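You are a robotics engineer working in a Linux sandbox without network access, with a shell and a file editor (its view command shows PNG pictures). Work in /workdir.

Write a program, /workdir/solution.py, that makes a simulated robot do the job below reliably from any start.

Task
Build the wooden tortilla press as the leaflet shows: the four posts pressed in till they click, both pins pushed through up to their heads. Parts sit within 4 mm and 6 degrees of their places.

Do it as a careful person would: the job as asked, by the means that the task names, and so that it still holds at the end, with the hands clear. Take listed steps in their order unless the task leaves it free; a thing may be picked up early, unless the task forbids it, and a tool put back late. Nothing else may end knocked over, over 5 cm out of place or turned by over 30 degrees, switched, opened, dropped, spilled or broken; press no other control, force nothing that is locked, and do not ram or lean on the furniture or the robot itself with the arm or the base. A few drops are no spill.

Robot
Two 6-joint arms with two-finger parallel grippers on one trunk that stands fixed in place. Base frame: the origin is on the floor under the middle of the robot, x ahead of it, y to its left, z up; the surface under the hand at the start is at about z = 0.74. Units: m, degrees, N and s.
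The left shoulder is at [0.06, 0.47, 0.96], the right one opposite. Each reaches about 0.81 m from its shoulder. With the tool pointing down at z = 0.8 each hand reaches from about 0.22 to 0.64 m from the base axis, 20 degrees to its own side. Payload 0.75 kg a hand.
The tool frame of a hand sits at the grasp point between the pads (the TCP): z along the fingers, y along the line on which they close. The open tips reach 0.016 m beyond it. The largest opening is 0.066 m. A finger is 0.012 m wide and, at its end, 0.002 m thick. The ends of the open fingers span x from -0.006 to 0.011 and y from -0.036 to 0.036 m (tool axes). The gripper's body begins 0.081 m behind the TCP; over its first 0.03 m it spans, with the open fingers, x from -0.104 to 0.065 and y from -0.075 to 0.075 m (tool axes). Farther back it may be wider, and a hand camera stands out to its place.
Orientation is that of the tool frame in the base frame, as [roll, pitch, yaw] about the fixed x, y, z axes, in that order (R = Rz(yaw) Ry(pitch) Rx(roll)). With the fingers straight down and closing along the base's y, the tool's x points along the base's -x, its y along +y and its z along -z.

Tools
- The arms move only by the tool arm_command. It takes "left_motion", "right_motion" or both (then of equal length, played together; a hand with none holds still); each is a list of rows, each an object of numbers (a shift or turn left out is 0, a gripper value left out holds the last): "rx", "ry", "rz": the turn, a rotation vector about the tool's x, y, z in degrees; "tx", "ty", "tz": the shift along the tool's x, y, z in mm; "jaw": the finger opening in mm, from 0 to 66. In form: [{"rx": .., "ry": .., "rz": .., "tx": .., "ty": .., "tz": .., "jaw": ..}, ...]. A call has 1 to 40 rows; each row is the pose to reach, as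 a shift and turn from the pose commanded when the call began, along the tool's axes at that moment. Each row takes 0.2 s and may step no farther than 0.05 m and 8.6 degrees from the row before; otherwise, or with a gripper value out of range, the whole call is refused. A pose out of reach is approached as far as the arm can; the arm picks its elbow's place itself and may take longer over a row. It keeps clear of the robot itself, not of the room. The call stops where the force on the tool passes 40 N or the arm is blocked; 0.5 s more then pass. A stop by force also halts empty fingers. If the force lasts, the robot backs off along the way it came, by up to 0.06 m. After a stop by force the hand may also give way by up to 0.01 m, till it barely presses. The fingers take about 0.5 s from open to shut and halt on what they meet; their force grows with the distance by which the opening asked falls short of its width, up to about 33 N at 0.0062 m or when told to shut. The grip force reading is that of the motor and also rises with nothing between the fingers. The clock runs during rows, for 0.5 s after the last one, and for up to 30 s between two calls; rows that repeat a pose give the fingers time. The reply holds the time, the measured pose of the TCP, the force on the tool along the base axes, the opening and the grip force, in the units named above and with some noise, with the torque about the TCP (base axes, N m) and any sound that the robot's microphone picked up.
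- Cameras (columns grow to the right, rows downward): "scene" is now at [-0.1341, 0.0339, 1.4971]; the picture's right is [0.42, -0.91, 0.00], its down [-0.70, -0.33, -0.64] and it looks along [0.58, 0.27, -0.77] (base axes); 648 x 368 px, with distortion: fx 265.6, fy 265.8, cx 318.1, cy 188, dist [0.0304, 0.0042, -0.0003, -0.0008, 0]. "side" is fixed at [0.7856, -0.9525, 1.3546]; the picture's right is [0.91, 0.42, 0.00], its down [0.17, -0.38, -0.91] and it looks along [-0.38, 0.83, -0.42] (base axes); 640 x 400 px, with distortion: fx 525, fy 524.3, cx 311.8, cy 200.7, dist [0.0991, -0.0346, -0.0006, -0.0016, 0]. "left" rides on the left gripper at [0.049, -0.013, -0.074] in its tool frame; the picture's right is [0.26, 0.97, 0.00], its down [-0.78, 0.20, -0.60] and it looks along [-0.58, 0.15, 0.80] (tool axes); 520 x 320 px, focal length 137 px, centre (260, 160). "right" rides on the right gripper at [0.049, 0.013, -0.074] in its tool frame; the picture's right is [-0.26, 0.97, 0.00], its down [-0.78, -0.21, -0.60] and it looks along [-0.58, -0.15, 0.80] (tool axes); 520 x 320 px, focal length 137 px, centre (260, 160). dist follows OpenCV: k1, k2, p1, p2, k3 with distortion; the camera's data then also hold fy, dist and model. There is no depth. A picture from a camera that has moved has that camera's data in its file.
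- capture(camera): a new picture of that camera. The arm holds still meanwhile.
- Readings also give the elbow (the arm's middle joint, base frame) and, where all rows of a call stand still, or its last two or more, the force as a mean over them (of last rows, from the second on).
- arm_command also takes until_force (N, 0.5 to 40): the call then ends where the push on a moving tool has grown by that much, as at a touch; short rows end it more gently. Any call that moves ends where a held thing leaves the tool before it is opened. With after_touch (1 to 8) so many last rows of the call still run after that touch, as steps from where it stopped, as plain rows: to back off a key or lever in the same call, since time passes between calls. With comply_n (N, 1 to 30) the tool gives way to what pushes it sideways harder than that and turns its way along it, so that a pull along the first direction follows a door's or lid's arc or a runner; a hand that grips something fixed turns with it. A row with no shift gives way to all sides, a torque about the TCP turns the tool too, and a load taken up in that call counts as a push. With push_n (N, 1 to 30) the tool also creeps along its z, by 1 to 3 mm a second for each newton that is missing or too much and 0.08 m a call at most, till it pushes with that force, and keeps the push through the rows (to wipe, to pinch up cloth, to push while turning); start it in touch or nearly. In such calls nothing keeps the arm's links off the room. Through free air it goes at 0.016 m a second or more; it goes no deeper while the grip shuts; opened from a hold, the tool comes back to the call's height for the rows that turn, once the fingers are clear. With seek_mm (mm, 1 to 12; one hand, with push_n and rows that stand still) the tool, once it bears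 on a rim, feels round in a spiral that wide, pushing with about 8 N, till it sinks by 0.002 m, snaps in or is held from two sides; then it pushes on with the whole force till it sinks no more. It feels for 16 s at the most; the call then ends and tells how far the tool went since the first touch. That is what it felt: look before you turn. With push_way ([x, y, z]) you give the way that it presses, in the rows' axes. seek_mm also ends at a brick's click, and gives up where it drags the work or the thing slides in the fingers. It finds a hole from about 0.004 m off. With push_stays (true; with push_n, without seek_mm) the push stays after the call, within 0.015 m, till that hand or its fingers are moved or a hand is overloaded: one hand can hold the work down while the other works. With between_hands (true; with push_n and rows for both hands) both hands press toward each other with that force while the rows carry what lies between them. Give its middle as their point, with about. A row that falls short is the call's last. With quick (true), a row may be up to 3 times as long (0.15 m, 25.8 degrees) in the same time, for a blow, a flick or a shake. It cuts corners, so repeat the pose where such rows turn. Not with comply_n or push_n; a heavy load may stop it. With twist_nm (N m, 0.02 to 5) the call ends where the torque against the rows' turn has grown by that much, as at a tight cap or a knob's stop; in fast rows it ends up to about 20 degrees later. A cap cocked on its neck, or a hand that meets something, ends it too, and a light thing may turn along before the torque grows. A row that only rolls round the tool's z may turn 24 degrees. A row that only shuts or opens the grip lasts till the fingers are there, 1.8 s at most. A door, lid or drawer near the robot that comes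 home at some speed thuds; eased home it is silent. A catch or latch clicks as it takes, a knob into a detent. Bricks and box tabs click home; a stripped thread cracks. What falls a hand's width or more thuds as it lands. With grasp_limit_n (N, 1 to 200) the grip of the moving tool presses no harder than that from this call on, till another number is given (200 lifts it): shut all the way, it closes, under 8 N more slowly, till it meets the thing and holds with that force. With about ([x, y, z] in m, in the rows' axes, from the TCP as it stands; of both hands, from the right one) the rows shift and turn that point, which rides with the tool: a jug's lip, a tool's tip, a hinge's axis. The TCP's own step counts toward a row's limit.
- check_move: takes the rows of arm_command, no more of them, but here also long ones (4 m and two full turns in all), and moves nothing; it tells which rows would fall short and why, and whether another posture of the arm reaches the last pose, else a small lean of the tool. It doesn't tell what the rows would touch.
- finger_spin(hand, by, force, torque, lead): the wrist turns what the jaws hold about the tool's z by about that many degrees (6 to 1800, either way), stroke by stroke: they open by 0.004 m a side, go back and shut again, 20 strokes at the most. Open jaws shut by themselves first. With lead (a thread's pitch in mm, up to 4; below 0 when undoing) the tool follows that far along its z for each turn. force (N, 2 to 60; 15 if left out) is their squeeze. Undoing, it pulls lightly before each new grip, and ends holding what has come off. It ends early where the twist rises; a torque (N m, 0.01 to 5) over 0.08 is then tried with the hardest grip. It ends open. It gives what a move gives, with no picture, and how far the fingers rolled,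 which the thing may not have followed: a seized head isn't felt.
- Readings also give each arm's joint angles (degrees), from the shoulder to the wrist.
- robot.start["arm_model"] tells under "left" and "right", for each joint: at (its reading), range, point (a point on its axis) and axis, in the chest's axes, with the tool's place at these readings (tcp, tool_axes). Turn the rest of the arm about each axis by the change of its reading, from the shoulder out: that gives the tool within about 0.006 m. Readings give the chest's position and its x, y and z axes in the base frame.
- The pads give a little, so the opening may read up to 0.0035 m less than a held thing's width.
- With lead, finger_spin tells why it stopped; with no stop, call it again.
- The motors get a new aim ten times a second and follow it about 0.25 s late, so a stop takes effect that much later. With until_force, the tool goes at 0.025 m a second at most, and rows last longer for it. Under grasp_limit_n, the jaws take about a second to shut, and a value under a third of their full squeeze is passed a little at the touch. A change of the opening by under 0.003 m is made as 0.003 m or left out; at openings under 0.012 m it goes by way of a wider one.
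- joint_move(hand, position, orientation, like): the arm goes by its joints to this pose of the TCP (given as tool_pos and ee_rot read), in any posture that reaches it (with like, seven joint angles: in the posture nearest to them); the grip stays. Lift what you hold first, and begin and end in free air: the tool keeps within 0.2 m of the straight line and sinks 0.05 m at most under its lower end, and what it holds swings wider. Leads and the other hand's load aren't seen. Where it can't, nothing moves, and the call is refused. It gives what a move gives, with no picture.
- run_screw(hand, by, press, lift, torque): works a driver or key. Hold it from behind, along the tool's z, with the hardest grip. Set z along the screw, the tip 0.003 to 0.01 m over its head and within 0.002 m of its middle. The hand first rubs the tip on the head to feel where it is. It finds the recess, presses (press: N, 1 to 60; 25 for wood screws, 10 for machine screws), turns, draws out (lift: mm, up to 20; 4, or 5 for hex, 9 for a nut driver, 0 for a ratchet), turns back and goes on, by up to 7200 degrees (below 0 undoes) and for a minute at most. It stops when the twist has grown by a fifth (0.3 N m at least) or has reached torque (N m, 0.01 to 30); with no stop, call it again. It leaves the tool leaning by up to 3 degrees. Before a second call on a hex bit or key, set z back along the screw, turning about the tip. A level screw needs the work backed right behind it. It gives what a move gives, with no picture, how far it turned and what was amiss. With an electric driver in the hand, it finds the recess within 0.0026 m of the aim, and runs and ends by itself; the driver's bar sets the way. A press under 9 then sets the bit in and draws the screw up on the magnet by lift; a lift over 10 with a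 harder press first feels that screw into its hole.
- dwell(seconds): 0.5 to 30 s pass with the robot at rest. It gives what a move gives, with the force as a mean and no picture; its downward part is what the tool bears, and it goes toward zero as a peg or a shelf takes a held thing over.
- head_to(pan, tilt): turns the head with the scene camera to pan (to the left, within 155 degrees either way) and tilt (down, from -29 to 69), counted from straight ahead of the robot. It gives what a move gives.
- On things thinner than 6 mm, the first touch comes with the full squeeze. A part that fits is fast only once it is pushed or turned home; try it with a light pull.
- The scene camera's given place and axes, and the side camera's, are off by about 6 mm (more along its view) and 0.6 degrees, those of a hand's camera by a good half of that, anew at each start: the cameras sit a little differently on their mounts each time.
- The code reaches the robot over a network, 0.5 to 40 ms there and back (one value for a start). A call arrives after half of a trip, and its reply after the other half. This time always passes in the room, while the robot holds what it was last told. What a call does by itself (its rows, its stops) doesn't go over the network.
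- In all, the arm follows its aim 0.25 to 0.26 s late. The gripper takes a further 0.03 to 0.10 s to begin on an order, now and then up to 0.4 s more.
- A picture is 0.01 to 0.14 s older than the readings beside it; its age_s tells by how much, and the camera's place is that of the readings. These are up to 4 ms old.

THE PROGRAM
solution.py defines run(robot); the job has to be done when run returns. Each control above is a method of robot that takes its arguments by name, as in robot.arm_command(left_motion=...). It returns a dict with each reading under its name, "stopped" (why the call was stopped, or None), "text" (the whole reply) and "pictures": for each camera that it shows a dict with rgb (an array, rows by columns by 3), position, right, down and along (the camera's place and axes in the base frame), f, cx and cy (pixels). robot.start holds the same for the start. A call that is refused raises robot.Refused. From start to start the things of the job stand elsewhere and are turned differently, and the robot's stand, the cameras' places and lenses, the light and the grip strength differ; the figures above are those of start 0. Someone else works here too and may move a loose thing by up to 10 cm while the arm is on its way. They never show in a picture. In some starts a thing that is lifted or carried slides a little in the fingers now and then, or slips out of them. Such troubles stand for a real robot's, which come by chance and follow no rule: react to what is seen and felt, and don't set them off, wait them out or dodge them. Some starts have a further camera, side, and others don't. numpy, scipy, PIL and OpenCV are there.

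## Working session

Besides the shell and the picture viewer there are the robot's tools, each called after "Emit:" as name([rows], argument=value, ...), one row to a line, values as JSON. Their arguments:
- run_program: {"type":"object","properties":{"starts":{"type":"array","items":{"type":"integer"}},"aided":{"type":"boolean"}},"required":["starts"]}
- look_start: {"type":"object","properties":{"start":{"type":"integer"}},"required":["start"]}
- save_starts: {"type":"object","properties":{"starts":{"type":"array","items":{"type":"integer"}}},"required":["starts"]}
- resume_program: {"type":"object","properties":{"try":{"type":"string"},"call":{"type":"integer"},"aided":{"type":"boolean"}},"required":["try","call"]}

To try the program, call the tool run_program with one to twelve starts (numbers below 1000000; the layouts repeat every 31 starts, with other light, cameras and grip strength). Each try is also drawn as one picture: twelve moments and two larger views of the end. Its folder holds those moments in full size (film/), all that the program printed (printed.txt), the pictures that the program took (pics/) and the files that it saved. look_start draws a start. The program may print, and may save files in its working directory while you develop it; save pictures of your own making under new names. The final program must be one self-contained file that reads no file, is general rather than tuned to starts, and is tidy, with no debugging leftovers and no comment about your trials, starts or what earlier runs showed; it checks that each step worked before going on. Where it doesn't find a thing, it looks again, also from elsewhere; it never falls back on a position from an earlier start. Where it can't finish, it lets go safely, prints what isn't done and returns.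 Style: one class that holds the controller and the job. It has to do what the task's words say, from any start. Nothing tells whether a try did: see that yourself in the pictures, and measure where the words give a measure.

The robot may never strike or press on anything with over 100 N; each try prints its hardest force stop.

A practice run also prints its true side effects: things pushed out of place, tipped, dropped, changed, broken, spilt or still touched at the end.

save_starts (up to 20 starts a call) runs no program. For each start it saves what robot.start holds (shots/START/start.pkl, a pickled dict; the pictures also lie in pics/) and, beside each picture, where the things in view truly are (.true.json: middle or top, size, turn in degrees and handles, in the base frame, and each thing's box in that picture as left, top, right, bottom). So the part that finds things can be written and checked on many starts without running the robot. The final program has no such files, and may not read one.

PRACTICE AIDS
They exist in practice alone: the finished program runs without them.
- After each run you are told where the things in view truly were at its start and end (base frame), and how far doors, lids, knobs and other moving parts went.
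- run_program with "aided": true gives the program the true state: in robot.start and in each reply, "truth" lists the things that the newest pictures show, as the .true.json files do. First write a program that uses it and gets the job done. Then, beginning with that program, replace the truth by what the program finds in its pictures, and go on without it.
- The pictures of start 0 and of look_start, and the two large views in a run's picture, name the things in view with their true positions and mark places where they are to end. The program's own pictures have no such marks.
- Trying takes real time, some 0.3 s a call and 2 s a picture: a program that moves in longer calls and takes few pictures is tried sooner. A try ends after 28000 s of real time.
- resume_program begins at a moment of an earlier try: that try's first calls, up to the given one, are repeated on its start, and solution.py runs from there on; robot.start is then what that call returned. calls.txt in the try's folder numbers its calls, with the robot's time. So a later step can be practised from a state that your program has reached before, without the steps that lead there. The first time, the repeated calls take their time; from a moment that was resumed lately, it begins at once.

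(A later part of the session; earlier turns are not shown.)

```bash
cd /workdir; for s in 21 2 10 6 17 20 11 4 3 9 12 13; do echo "== $s"; grep -E "SETBACK|END|CRASH|^ *[0-9]+ +[0-9]+ drag|appraised|!!" runs/019_start$s/log.txt | grep -v snap | cut -c1-210; done
```

```text
== 21
102   200 drag short post left hook from [607.   -5.5 746.2] by [-7.7 18.5  0. ] whole [-37.7  70.4   0. ] cost 21.2
115   220 drag short post left hook from [595.8  11.  746.9] by [-20.7  77.3   0. ] whole [-20.7  77.3   0. ] cost 19.6
186   321 drag tall post right hook from [617.1 -78.7 747.1] by [  31.1 -115.9    0. ] whole [ -18.9 -202.5    0. ] cost 10.2
199   366 drag tall post right hook from [ 643.8 -199.2  747.2] by [-40.  -69.3   0. ] whole [-40.  -69.3   0. ] cost 7.9
271   465 drag tall post left hook from [611.4 110.  747. ] by [-38.6 -10.4   0. ] whole [-38.6 -10.4   0. ] cost 11.8
376   611 appraised top plate True off [ 0.5 -0.   1.2] rot [0.3 0.2 0. ] mid est [-15.2   0.   23.8] true [-15.   0.  23.] yaw 0 tilt 0 base [0.44, 0.2] -90.0
407   649 appraised pin of the plate False off [  0.  -49.7   1.4] rot [ 4.   0.  -0.1] mid est [-101.8  -49.2   29.2] true [-101.  -50.   29.] yaw -1 tilt 15 base [0.44, 0.2] -90.0
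431   675 appraised pin of the plate True off [ 0.1 -0.2  1.9] rot [ 1.5  0.  -0.1] mid est [-101.7    0.1   31.6] true [-102.   -1.   31.] yaw 0 tilt 15 base [0.44, 0.2] -90.0
478   743 appraised pressure block True off [0.6 0.3 0.5] rot [ 1.2 -1.  -0.2] mid est [ 0.7  0.1 51.3] true [ 0.  0. 51.] yaw 0 tilt 0 base [0.44, 0.2] -90.0
507   781 appraised lever True off [-1.6 -0.3 -1.5] rot [0.4 0.4 0.2] mid est [-10.9  -0.7  79.3] true [-11.  -1.  79.] yaw 0 tilt 0 base [0.44, 0.2] -90.0
542   820 appraised pin of the lever False off [  0.1 -53.7   1.4] rot [ 4.6  0.  -0.5] mid est [101.4 -53.2  77.6] true [101. -53.  78.] yaw 2 tilt 30 base [0.44, 0.2] -90.0
570   848 appraised pin of the lever True off [ 0.2 -1.7  1.8] rot [ 1.5  0.  -0.1] mid est [101.9  -1.3  80.6] true [102.   -1.8  80. ] yaw -1 tilt 31 base [0.441, 0.2] -89.0
577   860 END []
== 2
 41   105 drag short post right hook from [564.8 -90.5 746.9] by [-42.4 -42.4   0. ] whole [-42.4 -42.4   0. ] cost 7.3
211   374 drag tall post left hook from [417.1  47.2 747.1] by [80.  0.  0.] whole [80.  0.  0.] cost 10.7
304   502 appraised top plate True off [ 0.2  1.7 -0.3] rot [-0.3 -0.3  0.1] mid est [-15.5   1.9  23. ] true [-15.   2.  23.] yaw 0 tilt 0 base [0.334, 0.203] -90.0
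332   537 appraised pin of the plate False off [ -0.  -52.4   1.3] rot [ 4.2 -0.   0.1] mid est [-101.7  -51.9   28.9] true [-101.  -52.   30.] yaw 0 tilt 3 base [0.334, 0.203] -90.0
372   574 appraised pin of the plate False off [ 0.  -4.7  1.7] rot [ 1.5 -0.   0.1] mid est [-101.6   -4.3   31.5] true [-101.    -5.6   31. ] yaw 0 tilt 1 base [0.35, 0.201] -96.0
402   605 appraised pin of the plate False off [-0.  -5.1  1.8] rot [ 1.6 -0.   0.1] mid est [-101.7   -4.7   31.5] true [-101.6   -5.8   31. ] yaw 1 tilt 1 base [0.37, 0.197] -104.0
419   628 appraised pin of the plate True off [0.1 0.3 1.8] rot [ 1.4 -0.   0. ] mid est [-101.6    0.6   31.7] true [-101.1    0.5   31. ] yaw 0 tilt 7 base [0.37, 0.197] -104.0
444   661 appraised pressure block True off [ 0.2 -0.2 -1. ] rot [-0.1  0.4  0.1] mid est [ 0.5  0.5 49.6] true [ 0.  0. 51.] yaw 1 tilt 0 base [0.37, 0.197] -104.0
478   697 appraised lever True off [ 0.  -0.7 -0.2] rot [0.9 0.1 0.1] mid est [-9.3 -1.  80.1] true [-9.  -1.2 79. ] yaw 0 tilt 0 base [0.37, 0.197] -104.0
507   731 appraised pin of the lever False off [ -0.1 -50.6   1.9] rot [ 5.5 -0.   0.2] mid est [101.7 -50.   77.4] true [101.1 -50.   78. ] yaw 6 tilt 45 base [0.37, 0.197] -104.0
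535   761 appraised pin of the lever True off [ 0.1 -0.9  1.8] rot [ 1.5  0.  -0.1] mid est [101.8  -0.6  80.6] true [102.1  -2.1  79. ] yaw 0 tilt 45 base [0.372, 0.196] -103.0
542   773 END []
== 10
102   184 drag short post right hook from [441.4 -49.4 747. ] by [79.3 10.4  0. ] whole [79.3 10.4  0. ] cost 9.4
298   461 appraised top plate True off [-0.4  1.1  1. ] rot [ 0.4  0.3 -0.5] mid est [-16.2   0.4  23.4] true [-16.1  -0.6  23. ] yaw 0 tilt 0 base [0.437, 0.166] 5.0
329   499 appraised pin of the plate False off [ -0.2 -53.3   1.2] rot [ 3.8 -0.   0.9] mid est [-101.2  -52.8   29. ] true [-101.   -53.4   29. ] yaw 2 tilt 16 base [0.437, 0.166] 5.0
352   520 appraised pin of the plate True off [-0.1 -1.1  1.7] rot [ 1.4 -0.   0. ] mid est [-101.8   -0.7   31.6] true [-102.5   -1.1   31. ] yaw 1 tilt 15 base [0.437, 0.166] 5.0
380   560 appraised pressure block True off [-0.3 -0.3 -0.8] rot [-1.4  0.4  1. ] mid est [-0.8 -0.  50.1] true [-1.   0.1 51. ] yaw 1 tilt 0 base [0.437, 0.166] 5.0
413   603 appraised lever True off [-0.8  1.3  1.1] rot [-3.1  0.   0.1] mid est [-10.1   1.   81.2] true [-11.  -0.  79.] yaw 0 tilt 0 base [0.437, 0.166] 5.0
505   710 SETBACK the pin of the lever does not go in @ carry_out > enter
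578   801 appraised pin of the lever False off [  0.1 -50.6   1.6] rot [ 4.5  0.  -0.3] mid est [101.5 -50.1  77.9] true [101.6 -50.8  78. ] yaw -7 tilt 124 base [0.436, 0.169] 7.0
615   834 appraised pin of the lever False off [-0.1 -9.7  1.7] rot [ 1.6 -0.   0.1] mid est [101.7  -9.3  80.4] true [101.6  -9.9  80. ] yaw 1 tilt 134 base [0.417, 0.239] 14.0
647   862 appraised pin of the lever False off [-0.2 -4.9  1.8] rot [ 1.6 -0.   0.1] mid est [101.6  -4.5  80.5] true [101.8  -4.   79. ] yaw 0 tilt 135 base [0.41, 0.271] 20.0
667   887 appraised pin of the lever False off [-0.1 -3.8  1.8] rot [ 1.5 -0.   0.1] mid est [101.7  -3.4  80.5] true [101.4  -3.6  79. ] yaw 1 tilt 135 base [0.409, 0.275] 21.0
683   909 appraised pin of the lever True off [ 0.  -0.1  1.7] rot [ 1.4 -0.   0. ] mid est [101.8   0.2  80.6] true [101.    0.9  80. ] yaw 1 tilt 139 base [0.409, 0.275] 21.0
689   917 END []
== 6
 39    99 drag short post left hook from [286.7 169.1 746.8] by [  -0. -120.    0.] whole [  -0. -120.    0.] cost 7.6
 97   196 drag short post right hook from [ 620.2 -117.5  746.8] by [  -0. -180.    0.] whole [  -0. -180.    0.] cost 8.2
195   346 drag tall post left hook from [621.6 140.3 746.8] by [-42.4  42.4   0. ] whole [-42.4  42.4   0. ] cost 10.8
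303   499 appraised top plate True off [-1.1  0.3 -0.2] rot [-0.  -0.1 -0. ] mid est [-16.7   0.3  22.8] true [-16.   0.  23.] yaw 0 tilt 0 base [0.446, 0.178] 90.0
342   552 appraised pin of the plate False off [ -0.2 -52.8   1.5] rot [ 4.9 -0.   0.5] mid est [-101.4  -52.3   28.5] true [-101.  -53.   29.] yaw 3 tilt 23 base [0.446, 0.178] 90.0
383   594 appraised pin of the plate False off [-0.1 -5.5  1.7] rot [ 1.6 -0.   0. ] mid est [-101.7   -5.2   31.4] true [-102.    -4.9   30. ] yaw 0 tilt 15 base [0.399, 0.186] 85.0
413   626 appraised pin of the plate False off [-0.1 -5.   1.7] rot [ 1.5 -0.   0.1] mid est [-101.7   -4.7   31.5] true [-100.8   -5.3   31. ] yaw 0 tilt 20 base [0.361, 0.192] 79.0
432   650 appraised pin of the plate True off [-0.  -0.3  1.8] rot [ 1.4 -0.   0. ] mid est [-101.7    0.1   31.6] true [-100.8   -0.2   30. ] yaw 0 tilt 15 base [0.361, 0.192] 79.0
432   650 drag block left clutch from [588.1  25.4 756.7] by [-47.6  36.5   0. ] whole [-47.6  36.5   0. ] cost 5.0
504   757 appraised pressure block True off [-0.9 -0.2  0.7] rot [ 0.2  0.6 -0.1] mid est [-0.9 -1.5 51.6] true [-0.8 -1.2 51. ] yaw 0 tilt 0 base [0.361, 0.191] 79.0
533   796 appraised lever True off [-1.5 -0.1 -0. ] rot [-1.1 -0.3  0.1] mid est [-10.8  -0.2  79.3] true [-10.2   0.1  79. ] yaw 0 tilt 0 base [0.361, 0.191] 79.0
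562   829 appraised pin of the lever False off [  0.  -50.5   1.5] rot [ 4.2  0.  -0.3] mid est [101.5 -50.   78.1] true [101.5 -50.6  78. ] yaw 3 tilt 30 base [0.361, 0.191] 79.0
601   870 appraised pin of the lever False off [ 0.  -9.7  1.7] rot [ 1.6  0.  -0.1] mid est [101.7  -9.3  80.4] true [101.7  -9.2  80. ] yaw 0 tilt 41 base [0.312, 0.212] 98.0
619   889 appraised pin of the lever True off [-0.1 -0.9  1.8] rot [ 1.4 -0.   0.1] mid est [101.7  -0.6  80.6] true [100.8  -1.   79. ] yaw 0 tilt 45 base [0.312, 0.212] 98.0
626   901 END []
== 17
 38    86 drag short post right hook from [442.9 -74.  747.1] by [-36.5  47.6   0. ] whole [-36.5  47.6   0. ] cost 7.7
 93   177 drag short post right hook from [608.1 -88.1 747.2] by [  5.2 -19.3   0. ] whole [   5.2 -219.3    0. ] cost 10.0
107   201 drag short post right hook from [ 608.5 -108.8  747.2] by [  5.2 -19.3   0. ] whole [   5.2 -199.3    0. ] cost 9.8
123   225 drag short post right hook from [ 611.4 -126.4  747.1] by [  -0. -180.    0.] whole [  -0. -180.    0.] cost 9.0
304   470 appraised top plate True off [-0.7  0.9  1.2] rot [ 0.5  0.2 -0.1] mid est [-16.4   0.8  23.7] true [-16.4   0.4  23. ] yaw -1 tilt 0 base [0.428, 0.16] 144.0
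342   518 appraised pin of the plate False off [  0.  -50.4   1.5] rot [ 4.4  0.  -0.2] mid est [-101.8  -49.9   29. ] true [-102.4  -49.7   30. ] yaw 0 tilt 4 base [0.428, 0.16] 144.0
367   547 appraised pin of the plate True off [-0.1 -1.4  1.8] rot [ 1.5  0.  -0. ] mid est [-101.8   -1.1   31.6] true [-101.6   -1.4   31. ] yaw -1 tilt 6 base [0.427, 0.158] 143.0
367   547 drag block right clutch from [ 656.3 -209.1  756.4] by [ -53.6 -129.3    0. ] whole [ -53.6 -129.3    0. ] cost 10.8
410   628 appraised pressure block True off [-0.2  1.3 -1.1] rot [ 1.1 -0.6 -1.1] mid est [-1.   1.4 49.6] true [-0.6  0.8 51. ] yaw -1 tilt 0 base [0.427, 0.158] 143.0
440   670 appraised lever True off [ 0.6  0.2 -0.2] rot [ 0.2 -0.1 -0.2] mid est [-8.7  0.6 79.5] true [-7.8  0.4 79. ] yaw 0 tilt 0 base [0.427, 0.158] 143.0
471   705 appraised pin of the lever False off [ -0.2 -52.1   1.6] rot [ 5.  -0.   0.7] mid est [102.1 -51.5  77.5] true [101.3 -51.4  77. ] yaw 6 tilt 45 base [0.427, 0.158] 143.0
494   730 appraised pin of the lever True off [0.  0.3 1.8] rot [ 1.4  0.  -0.1] mid est [101.7   0.7  80.6] true [101.8  -0.7  79. ] yaw 0 tilt 45 base [0.423, 0.156] 145.0
500   738 END []
== 20
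 39    94 drag short post left hook from [367.4  94.1 746.8] by [-42.4 -42.4   0. ] whole [-42.4 -42.4   0. ] cost 7.5
242   396 drag tall post left hook from [600.6 116.4 747.3] by [-20.   34.6   0. ] whole [-213.2  -17.1    0. ] cost 10.2
257   424 drag tall post left hook from [580.9 145.9 747.1] by [-193.2  -51.8    0. ] whole [-193.2  -51.8    0. ] cost 9.6
347   564 appraised top plate True off [ 0.9  0.1 -0.3] rot [ 0.3 -0.2 -0.1] mid est [-14.8   0.   22.9] true [-14.1   0.2  23. ] yaw 0 tilt 0 base [0.471, 0.28] 9.0
383   614 appraised pin of the plate False off [  0.1 -53.2   1.5] rot [ 4.9 -0.   0. ] mid est [-101.6  -52.7   28.5] true [-101.5  -52.8   29. ] yaw -2 tilt 16 base [0.471, 0.28] 9.0
406   640 appraised pin of the plate True off [ 0.1 -0.1  1.8] rot [ 1.5  0.  -0. ] mid est [-101.7    0.3   31.6] true [-101.1    0.8   31. ] yaw 0 tilt 19 base [0.471, 0.28] 9.0
437   685 appraised pressure block True off [ 0.5 -0.3  0.4] rot [0.3 0.1 0.2] mid est [ 0.8 -0.  51.2] true [ 1.  -0.2 51. ] yaw 0 tilt 0 base [0.471, 0.28] 9.0
464   720 appraised lever True off [-1.2 -0.8  0. ] rot [-0.8  0.1 -0.1] mid est [-10.5  -0.5  80.3] true [-9.2 -0.6 79. ] yaw 0 tilt 0 base [0.471, 0.28] 9.0
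499   762 appraised pin of the lever False off [  0.3 -52.4   1.4] rot [ 4.3  0.  -1.3] mid est [101.  -51.9  77.9] true [101.  -52.5  78. ] yaw 0 tilt 16 base [0.471, 0.28] 9.0
541   803 appraised pin of the lever False off [ 0.  -3.8  1.8] rot [ 1.5 -0.   0. ] mid est [101.8  -3.5  80.5] true [101.7  -4.   80. ] yaw 0 tilt 15 base [0.47, 0.295] 13.0
569   835 appraised pin of the lever False off [-0.2 -3.9  1.8] rot [ 1.5 -0.   0.1] mid est [101.5  -3.5  80.5] true [102.1  -4.5  80. ] yaw 0 tilt 8 base [0.469, 0.317] 19.0
580   846 SETBACK the grip on the pin is 22 mm wide @ carry_out > regrip > take > close_on > close_on
587   853 appraised pin of the lever False off [-0.4 -4.1  1.9] rot [ 1.7 -0.   0.2] mid est [101.4  -3.8  80.5] true [102.4  -3.5  80. ] yaw 0 tilt 9 base [0.469, 0.317] 19.0
605   876 appraised pin of the lever True off [-0.1 -0.7  1.8] rot [1.5 0.  0. ] mid est [101.6  -0.3  80.6] true [102.5  -0.4  80. ] yaw 0 tilt 8 base [0.469, 0.317] 19.0
611   884 END []
== 11
 87   156 drag short post left hook from [512.2  77.  747. ] by [-25.9 -96.6   0. ] whole [-25.9 -96.6   0. ] cost 7.6
189   311 drag tall post right hook from [ 598.6 -176.8  746.7] by [-10.4 -38.6   0. ] whole [-10.4 -38.6   0. ] cost 7.6
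282   434 appraised top plate True off [ 0.4  1.4 -0.7] rot [-0.1 -0.3 -0.2] mid est [-15.3   1.   22.6] true [-16.    0.7  23. ] yaw 0 tilt 0 base [0.344, 0.134] -91.0
310   470 appraised pin of the plate False off [  0.1 -51.5   1.4] rot [ 4.1  0.  -0.4] mid est [-101.9  -51.    29. ] true [-102.1  -50.8   30. ] yaw 0 tilt 3 base [0.344, 0.134] -91.0
333   492 appraised pin of the plate True off [ 0.2 -0.1  1.7] rot [ 1.4  0.  -0.1] mid est [-101.6    0.3   31.6] true [-102.    -0.8   31. ] yaw 0 tilt 3 base [0.344, 0.134] -91.0
375   558 appraised pressure block True off [-0.3  0.2 -0.8] rot [ 0.8 -0.5 -0.1] mid est [-0.1  0.7 49.7] true [ 0.  0. 51.] yaw 0 tilt 0 base [0.344, 0.134] -91.0
403   588 appraised lever True off [-0.4  1.2 -1.8] rot [-0.1  0.3  0.1] mid est [-9.7  1.  78.8] true [-9.   0.8 79. ] yaw 0 tilt 0 base [0.344, 0.134] -91.0
438   635 appraised pin of the lever False off [ -0.1 -52.9   1.6] rot [ 5.1 -0.   0.5] mid est [102.  -52.4  77.4] true [101.9 -53.2  77. ] yaw 2 tilt 16 base [0.344, 0.134] -91.0
471   680 appraised pin of the lever True off [ 0.1 -0.7  1.8] rot [ 1.5  0.  -0.1] mid est [101.7  -0.3  80.6] true [102.  -1.  79.] yaw 0 tilt 15 base [0.346, 0.135] -90.0
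477   689 END []
== 4
 80   147 drag short post left hook from [580.4 145.6 746.9] by [ -51.8 -193.2    0. ] whole [ -51.8 -193.2    0. ] cost 8.5
271   435 appraised top plate True off [ 0.3  2.  -1. ] rot [-0.3 -0.4 -0.6] mid est [-15.4   1.   22.5] true [-14.    0.8  23. ] yaw 0 tilt 0 base [0.397, 0.059] -91.0
325   498 appraised pin of the plate False off [  0.3 -52.3   1.5] rot [ 4.8  0.1 -1.3] mid est [-102.4  -51.7   28.6] true [-101.1  -51.8   29. ] yaw -1 tilt 11 base [0.398, 0.059] -91.0
365   537 appraised pin of the plate False off [ 0.1 -3.4  1.7] rot [ 1.5  0.  -0.1] mid est [-101.6   -3.    31.5] true [-101.    -4.4   31. ] yaw 0 tilt 8 base [0.422, 0.052] -101.0
381   558 appraised pin of the plate True off [ 0.  -0.6  1.7] rot [ 1.4  0.  -0. ] mid est [-101.7   -0.2   31.5] true [-100.6   -1.2   31. ] yaw 0 tilt 8 base [0.422, 0.052] -101.0
381   558 drag block right clutch from [ 695.8 -330.5  756.1] by [-20.   0.   0.] whole [-20.   0.   0.] cost 4.8
424   619 appraised pressure block True off [ 0.7  0.  -1.3] rot [0.2 0.1 0.2] mid est [ 0.9 -0.3 49.6] true [ 1.2 -0.8 51. ] yaw 1 tilt 0 base [0.422, 0.052] -101.0
457   664 appraised lever True off [ 1.2 -0.3 -1.1] rot [ 0.1 -0.6 -0.9] mid est [-8.1  1.5 77.7] true [-7.3  0.6 79. ] yaw 0 tilt 0 base [0.422, 0.052] -101.0
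484   694 appraised pin of the lever False off [  0.  -52.    1.4] rot [ 4.4  0.  -0.1] mid est [101.7 -51.6  77.8] true [101.7 -51.5  78. ] yaw 1 tilt 16 base [0.422, 0.052] -101.0
527   738 appraised pin of the lever False off [-0.1 -3.7  1.7] rot [ 1.5 -0.   0.1] mid est [101.7  -3.4  80.5] true [101.4  -4.7  80. ] yaw 0 tilt 15 base [0.444, 0.054] -93.0
543   760 appraised pin of the lever True off [-0.  -0.6  1.8] rot [ 1.4  0.  -0. ] mid est [101.7  -0.2  80.6] true [101.2  -0.7  80. ] yaw 0 tilt 13 base [0.444, 0.054] -93.0
550   772 END []
== 3
116   237 drag short post left hook from [511.8  60.2 747.4] by [-69.3 -40.    0. ] whole [-69.3 -40.    0. ] cost 8.4
303   497 appraised top plate True off [-0.2  1.1 -0.5] rot [-0.1 -0.2 -0.1] mid est [-15.9   0.9  22.7] true [-15.1   0.7  23. ] yaw 0 tilt 0 base [0.309, 0.133] -95.0
332   535 appraised pin of the plate False off [ -0.1 -51.5   1.3] rot [ 3.9 -0.   0.1] mid est [-101.7  -51.    29.1] true [-100.9  -51.    29. ] yaw -1 tilt 15 base [0.309, 0.133] -95.0
355   558 appraised pin of the plate True off [ 0.1 -0.3  1.7] rot [ 1.4  0.  -0. ] mid est [-101.7    0.1   31.6] true [-101.4    0.2   30. ] yaw 0 tilt 15 base [0.309, 0.133] -95.0
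382   604 appraised pressure block True off [ 0.7 -0.4 -1.7] rot [ 0.  -0.1 -0. ] mid est [ 0.5  0.3 49.1] true [ 0.  0. 51.] yaw 0 tilt 0 base [0.309, 0.133] -95.0
417   646 appraised lever False off [-2.5  0.6 -2.1] rot [0.1 0.4 0.4] mid est [-11.8  -0.1  78.7] true [-11.  -1.  79.] yaw 0 tilt 0 base [0.309, 0.133] -95.0
438   669 appraised lever True off [-1.  -0.6 -1.9] rot [ 0.1  0.3 -0.1] mid est [-10.3  -0.5  78.8] true [-10.   -0.9  79. ] yaw 0 tilt 0 base [0.309, 0.133] -95.0
499   736 SETBACK the pin of the lever does not go in @ carry_out > enter
561   801 appraised pin of the lever False off [  0.1 -52.6   1.4] rot [ 4.4  0.  -0.4] mid est [101.5 -52.1  77.8] true [101.8 -50.3  78. ] yaw 3 tilt 28 base [0.309, 0.133] -95.0
594   846 appraised pin of the lever True off [ 0.  -0.8  1.7] rot [ 1.4  0.  -0.1] mid est [101.7  -0.4  80.6] true [101.4  -0.2  80. ] yaw 0 tilt 20 base [0.309, 0.133] -95.0
600   854 END []
== 9
 84   147 drag short post right hook from [389.6 -88.7 746.8] by [-19.8   2.6   0. ] whole [-19.8   2.6   0. ] cost 6.8
142   225 drag tall post left hook from [496.6  46.5 747.6] by [-58.   15.5   0. ] whole [-58.   15.5   0. ] cost 9.3
202   335 drag tall post left hook from [565.8  30.  746.7] by [ -0. -60.   0.] whole [  41.4 -214.5    0. ] cost 11.0
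217   364 drag tall post right hook from [565.6 -24.3 747.1] by [ 10.4 -79.3   0. ] whole [ 10.4 -79.3   0. ] cost 8.2
312   487 appraised top plate True off [-0.4 -0.6 -0.1] rot [0.3 0.2 0.6] mid est [-16.1   0.3  22.4] true [-15.6   1.5  23. ] yaw 0 tilt 0 base [0.376, 0.225] 159.0
338   521 appraised pin of the plate False off [ -0.  -51.6   1.5] rot [ 4.4  0.  -0.1] mid est [-101.9  -51.1   28.8] true [-101.6  -50.8   29. ] yaw -1 tilt 15 base [0.376, 0.225] 159.0
365   550 appraised pin of the plate True off [-0.1  0.4  1.8] rot [ 1.4 -0.   0.1] mid est [-101.7    0.8   31.6] true [-101.    -0.9   30. ] yaw 0 tilt 15 base [0.376, 0.223] 158.0
406   613 appraised pressure block True off [-0.9 -0.1  1.4] rot [-1.2  1.2 -0.2] mid est [-0.9  1.6 52.2] true [ 0.6  1.3 51. ] yaw 1 tilt 0 base [0.376, 0.223] 158.0
442   654 appraised lever True off [-0.4 -0.3  0.9] rot [ 1.2 -0.4  0.3] mid est [-9.7 -0.9 80.2] true [-6.9 -1.7 79. ] yaw 0 tilt 0 base [0.376, 0.223] 158.0
470   684 appraised pin of the lever False off [ -0.1 -50.8   1.9] rot [ 5.6 -0.   0.2] mid est [101.8 -50.3  77.3] true [102.3 -50.3  78. ] yaw 3 tilt 31 base [0.376, 0.223] 158.0
496   712 appraised pin of the lever True off [-0.  -0.4  1.8] rot [ 1.5  0.  -0. ] mid est [101.7  -0.   80.6] true [101.2  -0.4  80. ] yaw 0 tilt 37 base [0.372, 0.22] 160.0
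502   720 END []
== 12
 40    93 drag short post right hook from [ 596.5 -144.2  746.9] by [-20.7 -77.3   0. ] whole [-20.7 -77.3   0. ] cost 7.4
102   192 drag short post right hook from [ 674.5 -180.7  747.6] by [-95.2 -73.1   0. ] whole [-95.2 -73.1   0. ] cost 7.7
287   448 appraised top plate True off [-1.  -0.8 -0.5] rot [ 0.2 -0.4 -0.6] mid est [-16.6  -1.7  23.1] true [-16.1  -1.2  23. ] yaw 0 tilt 0 base [0.342, 0.106] -87.0
317   487 appraised pin of the plate False off [ -0.  -50.1   1.2] rot [ 3.1 -0.   0.2] mid est [-101.6  -49.7   29.6] true [-100.7  -49.8   29. ] yaw 3 tilt 45 base [0.342, 0.106] -87.0
322   495 SETBACK no room to grip the pin @ carry_out > regrip > take
351   527 appraised pin of the plate False off [ 0.  -2.4  1.8] rot [ 1.5 -0.   0. ] mid est [-101.6   -2.    31.5] true [-101.3   -2.7   31. ] yaw 0 tilt 41 base [0.342, 0.106] -87.0
359   536 SETBACK the grip on the pin is 24 mm wide @ carry_out > regrip > take > close_on > close_on
366   543 appraised pin of the plate False off [ 0.3 -2.6  2. ] rot [ 1.6  0.  -0.1] mid est [-101.4   -2.2   31.7] true [-101.3   -2.7   30. ] yaw 0 tilt 43 base [0.343, 0.106] -87.0
375   556 SETBACK the grip on the pin is 23 mm wide @ carry_out > regrip > take > close_on > close_on
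382   564 appraised pin of the plate False off [ 0.3 -2.5  2. ] rot [ 1.7  0.  -0. ] mid est [-101.4   -2.1   31.6] true [-101.3   -2.7   30. ] yaw 0 tilt 45 base [0.344, 0.106] -87.0
398   581 appraised pin of the plate True off [0.1 0.3 1.8] rot [ 1.5  0.  -0. ] mid est [-101.6    0.7   31.6] true [-101.1    0.3   30. ] yaw 0 tilt 43 base [0.344, 0.105] -87.0
423   627 appraised pressure block True off [ 1.5 -0.3 -1.1] rot [ 0.8 -1.6  0.5] mid est [ 0.7 -1.5 49.6] true [ 0.9 -1.1 51. ] yaw -1 tilt 0 base [0.344, 0.105] -87.0
454   662 appraised lever True off [-0.   1.  -0.3] rot [-0.5  0.1  0.1] mid est [-9.3  0.8 80. ] true [-9.   0.5 79. ] yaw 0 tilt 0 base [0.344, 0.105] -87.0
496   713 appraised pin of the lever False off [ -0.  -52.1   1.4] rot [ 4.3 -0.   0.3] mid est [101.9 -51.7  77.9] true [101.3 -53.4  77. ] yaw -1 tilt 16 base [0.344, 0.105] -87.0
523   752 appraised pin of the lever True off [ 0.1 -0.4  1.8] rot [ 1.5  0.  -0. ] mid est [101.8  -0.1  80.6] true [101.1  -0.3  79. ] yaw 0 tilt 15 base [0.344, 0.105] -87.0
529   761 END []
== 13
272   410 appraised top plate True off [-0.1  0.7 -1. ] rot [ 0.3 -0.3 -0. ] mid est [-15.7   0.7  22.3] true [-15.3   1.1  23. ] yaw 0 tilt 0 base [0.412, 0.281] 173.0
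298   444 appraised pin of the plate False off [  0.1 -51.5   1.4] rot [ 4.3  0.  -0.2] mid est [-101.8  -51.    28.9] true [-101.4  -51.7   30. ] yaw 0 tilt 3 base [0.412, 0.281] 173.0
322   472 appraised pin of the plate True off [0.  0.1 1.8] rot [ 1.5 -0.   0. ] mid est [-101.6    0.5   31.6] true [-100.8    0.7   31. ] yaw 0 tilt 8 base [0.412, 0.281] 173.0
350   509 appraised pressure block True off [-0.2 -0.2  0.4] rot [-0.3  0.2  0.2] mid est [-0.4  0.8 51.1] true [-0.1  1.  51. ] yaw 0 tilt 0 base [0.412, 0.281] 173.0
378   543 appraised lever True off [ 0.  -0.1  0.6] rot [-0.4  0.1  0.3] mid est [-9.3 -0.8 80.7] true [-8.9 -1.1 79. ] yaw 0 tilt 0 base [0.412, 0.281] 173.0
409   577 appraised pin of the lever False off [ -0.  -53.5   1.6] rot [ 5.3 -0.   0.1] mid est [101.8 -53.   77.3] true [101.2 -53.1  77. ] yaw 1 tilt 16 base [0.412, 0.281] 173.0
437   606 appraised pin of the lever True off [-0.1 -0.8  1.8] rot [ 1.4 -0.   0.1] mid est [101.7  -0.4  80.6] true [101.7  -1.4  79. ] yaw 0 tilt 15 base [0.412, 0.279] 174.0
443   615 END []
```

```bash
cd /workdir && awk '$1>=342 && $1<=432' runs/019_start6/log.txt | cut -c1-200
```

```text
342   552   look left *base:0.94/127(0.3mm 0.3d) *pin:0.97/80(1.5mm 1.4d)
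342   552 appraised pin of the plate False off [ -0.2 -52.8   1.5] rot [ 4.9 -0.   0.5] mid est [-101.4  -52.3   28.5] true [-101.  -53.   29.] yaw 3 tilt 23 base [0.446, 0.178] 90.0
342   552 ATTEMPT pin of the plate
342   552 regrip pin of the plate pin
345   560   look left *pin:0.81/104(1.5mm 1.0d)
347   562   look left *pin:0.92/114(1.1mm 0.4d)
351   567   close: miss [-0.4 -0.3 -0.9  0.2 -0.2  0.2] grip at [ 0.  -5.5 12.4] z [ 0.  -0.5 -0.9] w 0.0185 cost 4.2
352   568   closed 17.6 28.1
352   568 slide left 
353   570   adv to 41 F0: off [  0.2 -43.6  -0.3] rot [ 0.1 -0.   0.3] F [-5.8 -6.9 -0.5] w 17.6
354   570   look left *base:0.96/50(0.3mm 0.2d)
355   571   adv to 32 F0: off [  0.1 -32.5  -0.2] rot [0.2 0.1 0.2] F [-5.5 -7.2 -1.3] w 17.6
356   571   look left *base:1.00/48(0.2mm 0.1d)
357   572   adv to 21 F0: off [  0.1 -22.5   0.4] rot [-0.   0.2  0.2] F [-5.2 -5.3 -1.8] w 17.6
358   572   look left *base:0.89/47(0.3mm 0.2d)
359   574   adv to 11 F0: off [ -0.4 -10.6  -0.3] rot [0.2 0.1 0.2] F [-5.9 -5.3 -3.6] w 17.6
360   574   look left *base:1.00/49(0.2mm 0.2d)
361   576   adv to -1 F0: off [ 1.1 -2.7 -0. ] rot [-0.4  0.2  0. ] F [-6.7 -9.4 -2.6] w 17.6
362   576   look left *base:0.94/48(0.3mm 0.1d)
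363   577   adv to -2 F0: off [ 1.4 -2.  -0.6] rot [-0.3  0.3 -0.1] F [-7.1 -8.1 -3.5] w 17.6
364   577   look left *base:0.98/49(0.2mm 0.1d)
365   579   adv to -2 F2: off [ 0.2 -0.1  0.6] rot [0.1 0.3 0.4] F [-4.1 -8.5 -3.4] w 17.9
366   579   look left *base:1.00/48(0.4mm 0.3d)
367   580   adv to -2 F2: off [0.2 1.2 0.2] rot [0.2 0.  0.1] F [-4.9 -9.5 -2.9] w 17.9
368   580   look left *base:1.00/50(0.1mm 0.3d)
369   582   adv to -2 F2: off [0.1 1.  0.3] rot [ 0.1  0.1 -0.1] F [ -4.4 -10.   -2.6] w 17.9
370   582   look left *base:1.00/49(0.2mm 0.1d)
371   584   adv to -2 F2: off [0.6 0.2 0.2] rot [0.1 0.1 0.2] F [-3.1 -9.7 -3.5] w 17.9
372   584   look left *base:0.98/50(0.4mm 0.1d)
373   585   adv to -2 F2: off [ 0.2 -0.   0.2] rot [ 0.1 -0.1 -0.1] F [ -4.5 -10.1  -2.8] w 17.9
374   585   look left *base:0.97/50(0.3mm 0.0d)
375   586   adv to -2 F2: off [0.1 1.  0.2] rot [ 0.2 -0.2  0. ] F [-3.4 -8.5 -4.8] w 17.9
376   586   look left *base:0.98/51(0.5mm 0.1d)
377   588   adv to -2 F2: off [-0.3 -1.6 -0.1] rot [-0.2  0.1  0.1] F [-1.7 -8.6 -2. ] w 17.9
378   588   look left *base:0.97/50(0.4mm 0.1d)
378   588 release left
383   594   look left *base:0.84/140(0.6mm 0.1d) *pin:0.94/32(1.1mm 0.3d)
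383   594 appraised pin of the plate False off [-0.1 -5.5  1.7] rot [ 1.6 -0.   0. ] mid est [-101.7   -5.2   31.4] true [-102.    -4.9   30. ] yaw 0 tilt 15 base [0.399, 0.186] 85.0
383   594 ATTEMPT pin of the plate
383   594 regrip pin of the plate pin
386   603   look left *pin:0.86/53(0.7mm 0.6d)
388   604   look left *pin:0.76/59(0.3mm 0.5d)
391   607   close: miss [-0.   1.   0.7 -0.1  0.   0.1] grip at [ 0. -4.  6.] z [ 0.  0. -1.] w 0.0185 cost 3.9
392   608   closed 17.0 27.9
392   608 slide left 
393   610   adv to -2 F0: off [ 0.6 -3.4 -0.9] rot [-0.7  0.5  0.4] F [-6.2 -9.8 -2.1] w 17.0
394   610   look left *base:0.99/92(0.4mm 0.4d)
395   611   adv to -2 F2: off [-0.2  1.   0.5] rot [0.3 0.4 0.4] F [ -4.5 -10.1  -0.7] w 17.0
396   611   look left *base:0.99/93(0.5mm 0.4d)
397   613   adv to -2 F2: off [0.4 3.6 0.6] rot [ 0.6  0.4 -0.2] F [ -5.2 -10.7  -3.2] w 16.6
398   613   look left *base:0.97/99(1.2mm 1.0d)
399   614   adv to -2 F2: off [-0.4  1.4  0. ] rot [0.3 0.4 0.2] F [ -3.6 -10.8  -2.1] w 16.6
400   614   look left *base:0.98/112(1.1mm 0.4d)
401   616   adv to -2 F2: off [0.8 2.1 0.4] rot [ 0.5  0.2 -0.1] F [ -4.4 -10.3  -2.5] w 16.6
402   616   look left *base:0.98/112(0.8mm 0.2d)
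403   617   adv to -2 F2: off [-0.4  0.4  0.5] rot [0.5 0.1 0.3] F [ -2.9 -10.3  -1.5] w 16.6
404   617   look left *base:0.95/114(1.3mm 0.7d) rest:0.32/73[8mm 1d]
405   618   adv to -2 F2: off [-0.4  3.5  0.7] rot [ 0.7 -0.1 -0. ] F [ -3.1 -10.4  -4.8] w 16.6
406   618   look left *base:0.97/113(1.4mm 0.6d)
407   620   adv to -2 F2: off [-0.2 -0.3 -0.4] rot [-0.   0.2  0.2] F [-3.7 -9.4 -0.3] w 16.6
408   620   look left *base:0.96/113(0.7mm 0.1d)
408   620 release left
413   626   look left *base:0.85/160(1.3mm 0.4d) *pin:0.77/46(0.4mm 0.7d)
413   626 appraised pin of the plate False off [-0.1 -5.   1.7] rot [ 1.5 -0.   0.1] mid est [-101.7   -4.7   31.5] true [-100.8   -5.3   31. ] yaw 0 tilt 20 base [0.361, 0.192] 79.0
413   626 ATTEMPT pin of the plate
413   626 regrip pin of the plate pin
416   634   look left *pin:0.91/48(0.4mm 0.4d)
418   636   look left *pin:0.84/51(0.2mm 0.3d)
424   642   close: miss [-0.   0.6  1.2  0.   0.1 -0. ] grip at [  0.  -15.   10.6] z [ 0.   0.3 -1. ] w 0.0185 cost 4.1
425   643   closed 17.6 28.3
425   643 slide left 
426   644   adv to -2 F0: off [ 0.4 -0.3 -0.3] rot [-0.1  0.3  0. ] F [-5.  -9.3 -2.1] w 17.6
427   644   look left rest:0.45/235[8mm 1d] *base:0.85/92(0.8mm 0.2d)
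427   644 release left
432   650   look left *base:0.86/146(0.7mm 0.2d) *pin:0.96/33(0.5mm 0.3d)
432   650 appraised pin of the plate True off [-0.  -0.3  1.8] rot [ 1.4 -0.   0. ] mid est [-101.7    0.1   31.6] true [-100.8   -0.2   30. ] yaw 0 tilt 15 base [0.361, 0.192] 79.0
432   650 ATTEMPT pressure block
432   650      cpu onward 3.9
432   650 drag block left clutch from [588.1  25.4 756.7] by [-47.6  36.5   0. ] whole [-47.6  36.5   0. ] cost 5.0
```

```bash
cd /workdir && awk '$1>=413 && $1<=560' runs/019_start10/log.txt | cut -c1-190 | grep -v "^ *[0-9]* *[0-9]* *$" | head -130
```

```text
413   603   look left *lever:0.81/351(0.6mm 2.8d) *base:0.93/118(0.5mm 0.2d)
413   603 appraised lever True off [-0.8  1.3  1.1] rot [-3.1  0.   0.1] mid est [-10.1   1.   81.2] true [-11.  -0.  79.] yaw 0 tilt 0 base [0.437, 0.166] 5.0
413   603 ATTEMPT pin of the lever
413   603 pick pin right
417   614   look right *pin:0.85/130(1.2mm 0.9d)
419   615   look right *pin:0.97/132(1.1mm 0.7d)
422   618   close: miss [ 0.  -0.4 -0.1  0.1 -0.1 -0. ] grip at [  0. -12.   6.] z [ 0.  0. -1.] w 0.0185 cost 5.5
423   618   closed 17.5 33.0
425   620   look right 
425   620 hand_over right pin 
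429   632   look right 
431   636   look left *pin:0.91/72(0.6mm 0.3d)
433   638   look left *pin:0.76/79(0.2mm 0.3d)
437   642   settle 3 calls miss [0.3 3.8 1.5] [-0.3  0.1  0.1]
437   642   close: miss [ 0.4  3.5  0.9 -0.4  0.1  0.2] grip at [-4.6 32.4 -1.2] z [ 0.9 -0.3  0.2] w 0.0078 cost 4.2
438   642   closed 6.3 32.8
441   645   look right *pin:0.76/111(1.1mm 0.6d)
442   645   look left 
444   652 approach left pin of the lever
446   656   look left *base:0.98/119(0.3mm 0.2d) board:0.44/46[4mm 0d]
446   656      mid est [102.1 -97.1  83.2] true [101.9 -97.3  83. ] yaw 1 tilt 104 base [0.437, 0.166] 5.0
448   659   look right *base:0.96/132(0.5mm 0.2d) *pin:0.90/51(2.8mm 6.3d)
448   659 enter left
452   663   look left *base:0.97/144(0.4mm 0.1d)
453   663   look right *base:0.96/124(0.4mm 0.0d) *pin:0.89/49(1.8mm 1.3d)
453   663      mid est [101.2 -85.5  80. ] true [101.8 -87.2  78. ] yaw 20 tilt 104 base [0.437, 0.166] 5.0
455   666   adv to 72 F0: off [ -1.3 -76.3   1. ] rot [-0.5 -0.   0.1] F [ 6.5 -7.8 -2.5] w 6.0
456   667   adv to 86 F0: off [ -0.9 -86.5   1.5] rot [-0.1 -0.  -0.2] F [-4.8  5.3 -0.1] w 6.0
457   667   look left *base:0.90/173(1.2mm 0.3d)
458   667   look right *base:0.97/124(0.4mm 0.1d) *pin:0.92/48(1.1mm 0.1d)
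458   667      mid est [100.7 -86.   81.8] true [100.7 -88.1  79. ] yaw 25 tilt 104 base [0.437, 0.166] 5.0
460   670   adv to 72 F0: off [ -1.5 -76.4   1. ] rot [-0.4 -0.  -0.4] F [ 6.5 -7.9 -3.7] w 6.0
461   672   adv to 86 F0: off [ -1.5 -86.7   0.9] rot [-0.1  0.  -0.3] F [-6.1  5.6 -0. ] w 6.0
464   673   look left *base:0.95/155(1.2mm 0.4d)
465   673   look right *base:0.97/121(0.5mm 0.1d) *pin:0.97/46(1.4mm 1.0d)
465   673      mid est [101.2 -86.4  78. ] true [101.7 -88.2  75. ] yaw 28 tilt 104 base [0.437, 0.166] 5.0
468   677   adv to 72 F0: off [ -3.2 -77.   -1.8] rot [-0.5 -0.2 -0.6] F [ 6.8 -8.  -2.6] w 4.7
469   678   adv to 86 F0: off [ -1.5 -86.   -3.3] rot [ 0.1 -0.   0. ] F [-3.7  4.3  0.2] w 4.7
471   680   look left *base:0.92/169(2.4mm 0.5d)
472   680   look right *base:0.96/124(0.2mm 0.1d) *pin:0.82/47(3.2mm 0.9d)
472   680      mid est [100.7 -84.8  81.7] true [100.9 -86.1  80. ] yaw 19 tilt 110 base [0.437, 0.166] 5.0
474   682   adv to 72 F0: off [ -2.3 -76.6   3.7] rot [-0.3 -0.1 -0.2] F [ 8.3 -8.7 -3.2] w 4.7
475   684   adv to 86 F0: off [ -1.8 -85.9   3.6] rot [-0.1 -0.  -0.2] F [-5.5  5.4  0.8] w 4.7
477   685   look left *base:0.95/152(1.8mm 0.5d)
478   685   look right *base:0.97/121(0.3mm 0.0d) *pin:0.86/47(1.7mm 0.4d)
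478   685      mid est [ 99.3 -84.9  80.2] true [ 98.9 -85.9  78. ] yaw 19 tilt 110 base [0.437, 0.166] 5.0
480   688   adv to 72 F0: off [ -3.9 -76.7  -0.7] rot [-0.4  0.1 -0.3] F [ 7.6 -8.4 -3.5] w 4.7
481   689   adv to 86 F0: off [ -3.3 -86.7  -1.9] rot [-0.2  0.1 -0.2] F [-5.8  6.1  0.9] w 4.7
483   690   look left *base:0.93/164(0.6mm 0.4d)
484   690   look right *base:0.97/132(0.2mm 0.1d) *pin:0.81/48(1.8mm 0.4d)
484   690      mid est [103.7 -85.4  80.5] true [103.9 -86.4  78. ] yaw 18 tilt 110 base [0.437, 0.166] 5.0
486   693   adv to 72 F0: off [  1.2 -76.1   1.8] rot [-0.4 -0.2 -0.1] F [ 7.7 -8.1 -2.5] w 4.7
487   694   adv to 69 F1: off [  0.5 -74.4   3.1] rot [-0.1 -0.5 -0.9] F [ 5.8 -9.1 -0.9] w 4.7
488   694   look left *base:0.83/143(2.0mm 0.7d)
489   694   look right *base:0.96/136(0.4mm 0.2d) *pin:0.93/45(1.9mm 0.5d)
490   697   adv to 86 F0: off [  0.5 -87.    0.7] rot [ 0.1  0.  -0.3] F [-4.9  5.3  0. ] w 4.7
492   698   look left *base:0.93/156(0.3mm 0.4d)
493   698   look right *base:0.97/133(0.1mm 0.1d) *pin:0.93/46(1.3mm 0.4d)
493   698      mid est [ 97.6 -86.7  81.9] true [ 97.3 -88.7  79. ] yaw 18 tilt 110 base [0.436, 0.167] 6.0
495   701   adv to 72 F0: off [ -3.9 -76.1   3.2] rot [-0.5 -0.2 -0.3] F [ 8.  -9.  -3.2] w 4.7
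496   702   adv to 69 F1: off [ -5.1 -74.2   3.8] rot [-0.1 -0.2 -0.8] F [ 5.9 -9.9 -2.9] w 4.7
497   702   look left *base:0.92/74(0.2mm 0.3d)
498   702   look right *base:0.95/137(0.5mm 0.2d) *pin:0.91/46(1.2mm 0.5d)
499   704   adv to 86 F0: off [ -3.6 -85.2   1.7] rot [-0.  -0.1 -0.1] F [-4.2  4.8  0.1] w 4.7
501   705   look left *base:0.99/145(0.2mm 0.2d)
502   705   look right *base:0.94/148(0.2mm 0.1d) *pin:0.87/45(0.8mm 0.1d)
502   705      mid est [104.  -84.5  79.5] true [104.1 -87.3  76. ] yaw 17 tilt 110 base [0.436, 0.169] 7.0
504   708   adv to 72 F0: off [  0.  -76.4  -0. ] rot [-0.2 -0.1  0. ] F [ 6.6 -8.3 -2.4] w 4.7
505   710   adv to 86 F0: off [  2.2 -86.   -1.4] rot [0.1 0.1 0.1] F [-5.7  5.2 -0.5] w 4.7
505   710 SETBACK the pin of the lever does not go in @ carry_out > enter
505   710 ATTEMPT pin of the lever
505   710 recover
506   711   adv to 97 F0: off [ -0.8 -97.6   0.1] rot [-0.   0.2 -0. ] F [-5.6  5.7  0.7] w 4.7
506   711 withdraw right
508   712 withdraw left
510   715 hand_over left pin 
513   722   look left 
515   727   look right *pin:0.72/44(3.0mm 0.5d)
517   729   look right *pin:0.76/38(2.0mm 0.7d)
519   731   close: miss [ 0.1 -0.7  0.  -0.1  0.  -0. ] grip at [ -1.7 -11.2   6.2] z [ 0.1  0.9 -0.5] w 0.0185 cost 7.7
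520   732   closed 17.7 33.3
523   735   look left *pin:0.63/81(2.0mm 1.1d)
524   735   look right 
524   735 hand_over right pin 
527   746   look right 
529   750   look left *pin:0.71/89(1.6mm 0.0d)
532   752   look left *pin:0.90/91(1.1mm 1.0d)
534   754   close: miss [-0.2  0.1 -1.  -0.   0.1  0.2] grip at [-10.4  40.   -6. ] z [0.9 0.  0.5] w 0.0078 cost 4.1
535   755   closed 6.5 32.5
538   758   look right *pin:0.89/46(1.0mm 0.8d)
539   758   look left 
540   761 approach left pin of the lever
542   764   look left *base:0.94/223(0.3mm 0.1d)
542   764      mid est [103.2 -93.3  80.4] true [103.4 -93.3  78. ] yaw 4 tilt 125 base [0.436, 0.169] 7.0
542   764 enter left
548   769   look left *base:0.90/267(0.6mm 0.1d)
548   769      mid est [101.5 -85.9  76.7] true [101.3 -86.   74. ] yaw 4 tilt 125 base [0.436, 0.169] 7.0
550   771   adv to 72 F0: off [ -1.4 -78.6   1.3] rot [-0.8 -0.3 -0.5] F [  6.6 -10.6  -2.7] w 6.5
551   773   adv to 86 F0: off [  0.2 -86.9   1.7] rot [-0.1 -0.2 -0.2] F [-6.7  6.8  0. ] w 6.5
552   773   look left *base:0.96/233(0.6mm 0.2d)
552   773      mid est [102.2 -86.5  81.8] true [102.1 -87.1  80. ] yaw 4 tilt 124 base [0.436, 0.169] 7.0
554   776   adv to 72 F0: off [ -2.1 -78.7   1.6] rot [-0.7 -0.4 -0.5] F [  8.  -11.8  -1.6] w 6.5
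555   778   adv to 86 F0: off [ -0.9 -87.8   1.8] rot [-0.2 -0.4 -0.2] F [-6.3  7.3 -0.3] w 6.5
559   781   look left *base:0.99/205(0.4mm 0.1d)
559   781      mid est [101.  -87.1  76.6] true [101.2 -87.   74. ] yaw 4 tilt 124 base [0.436, 0.169] 7.0
```

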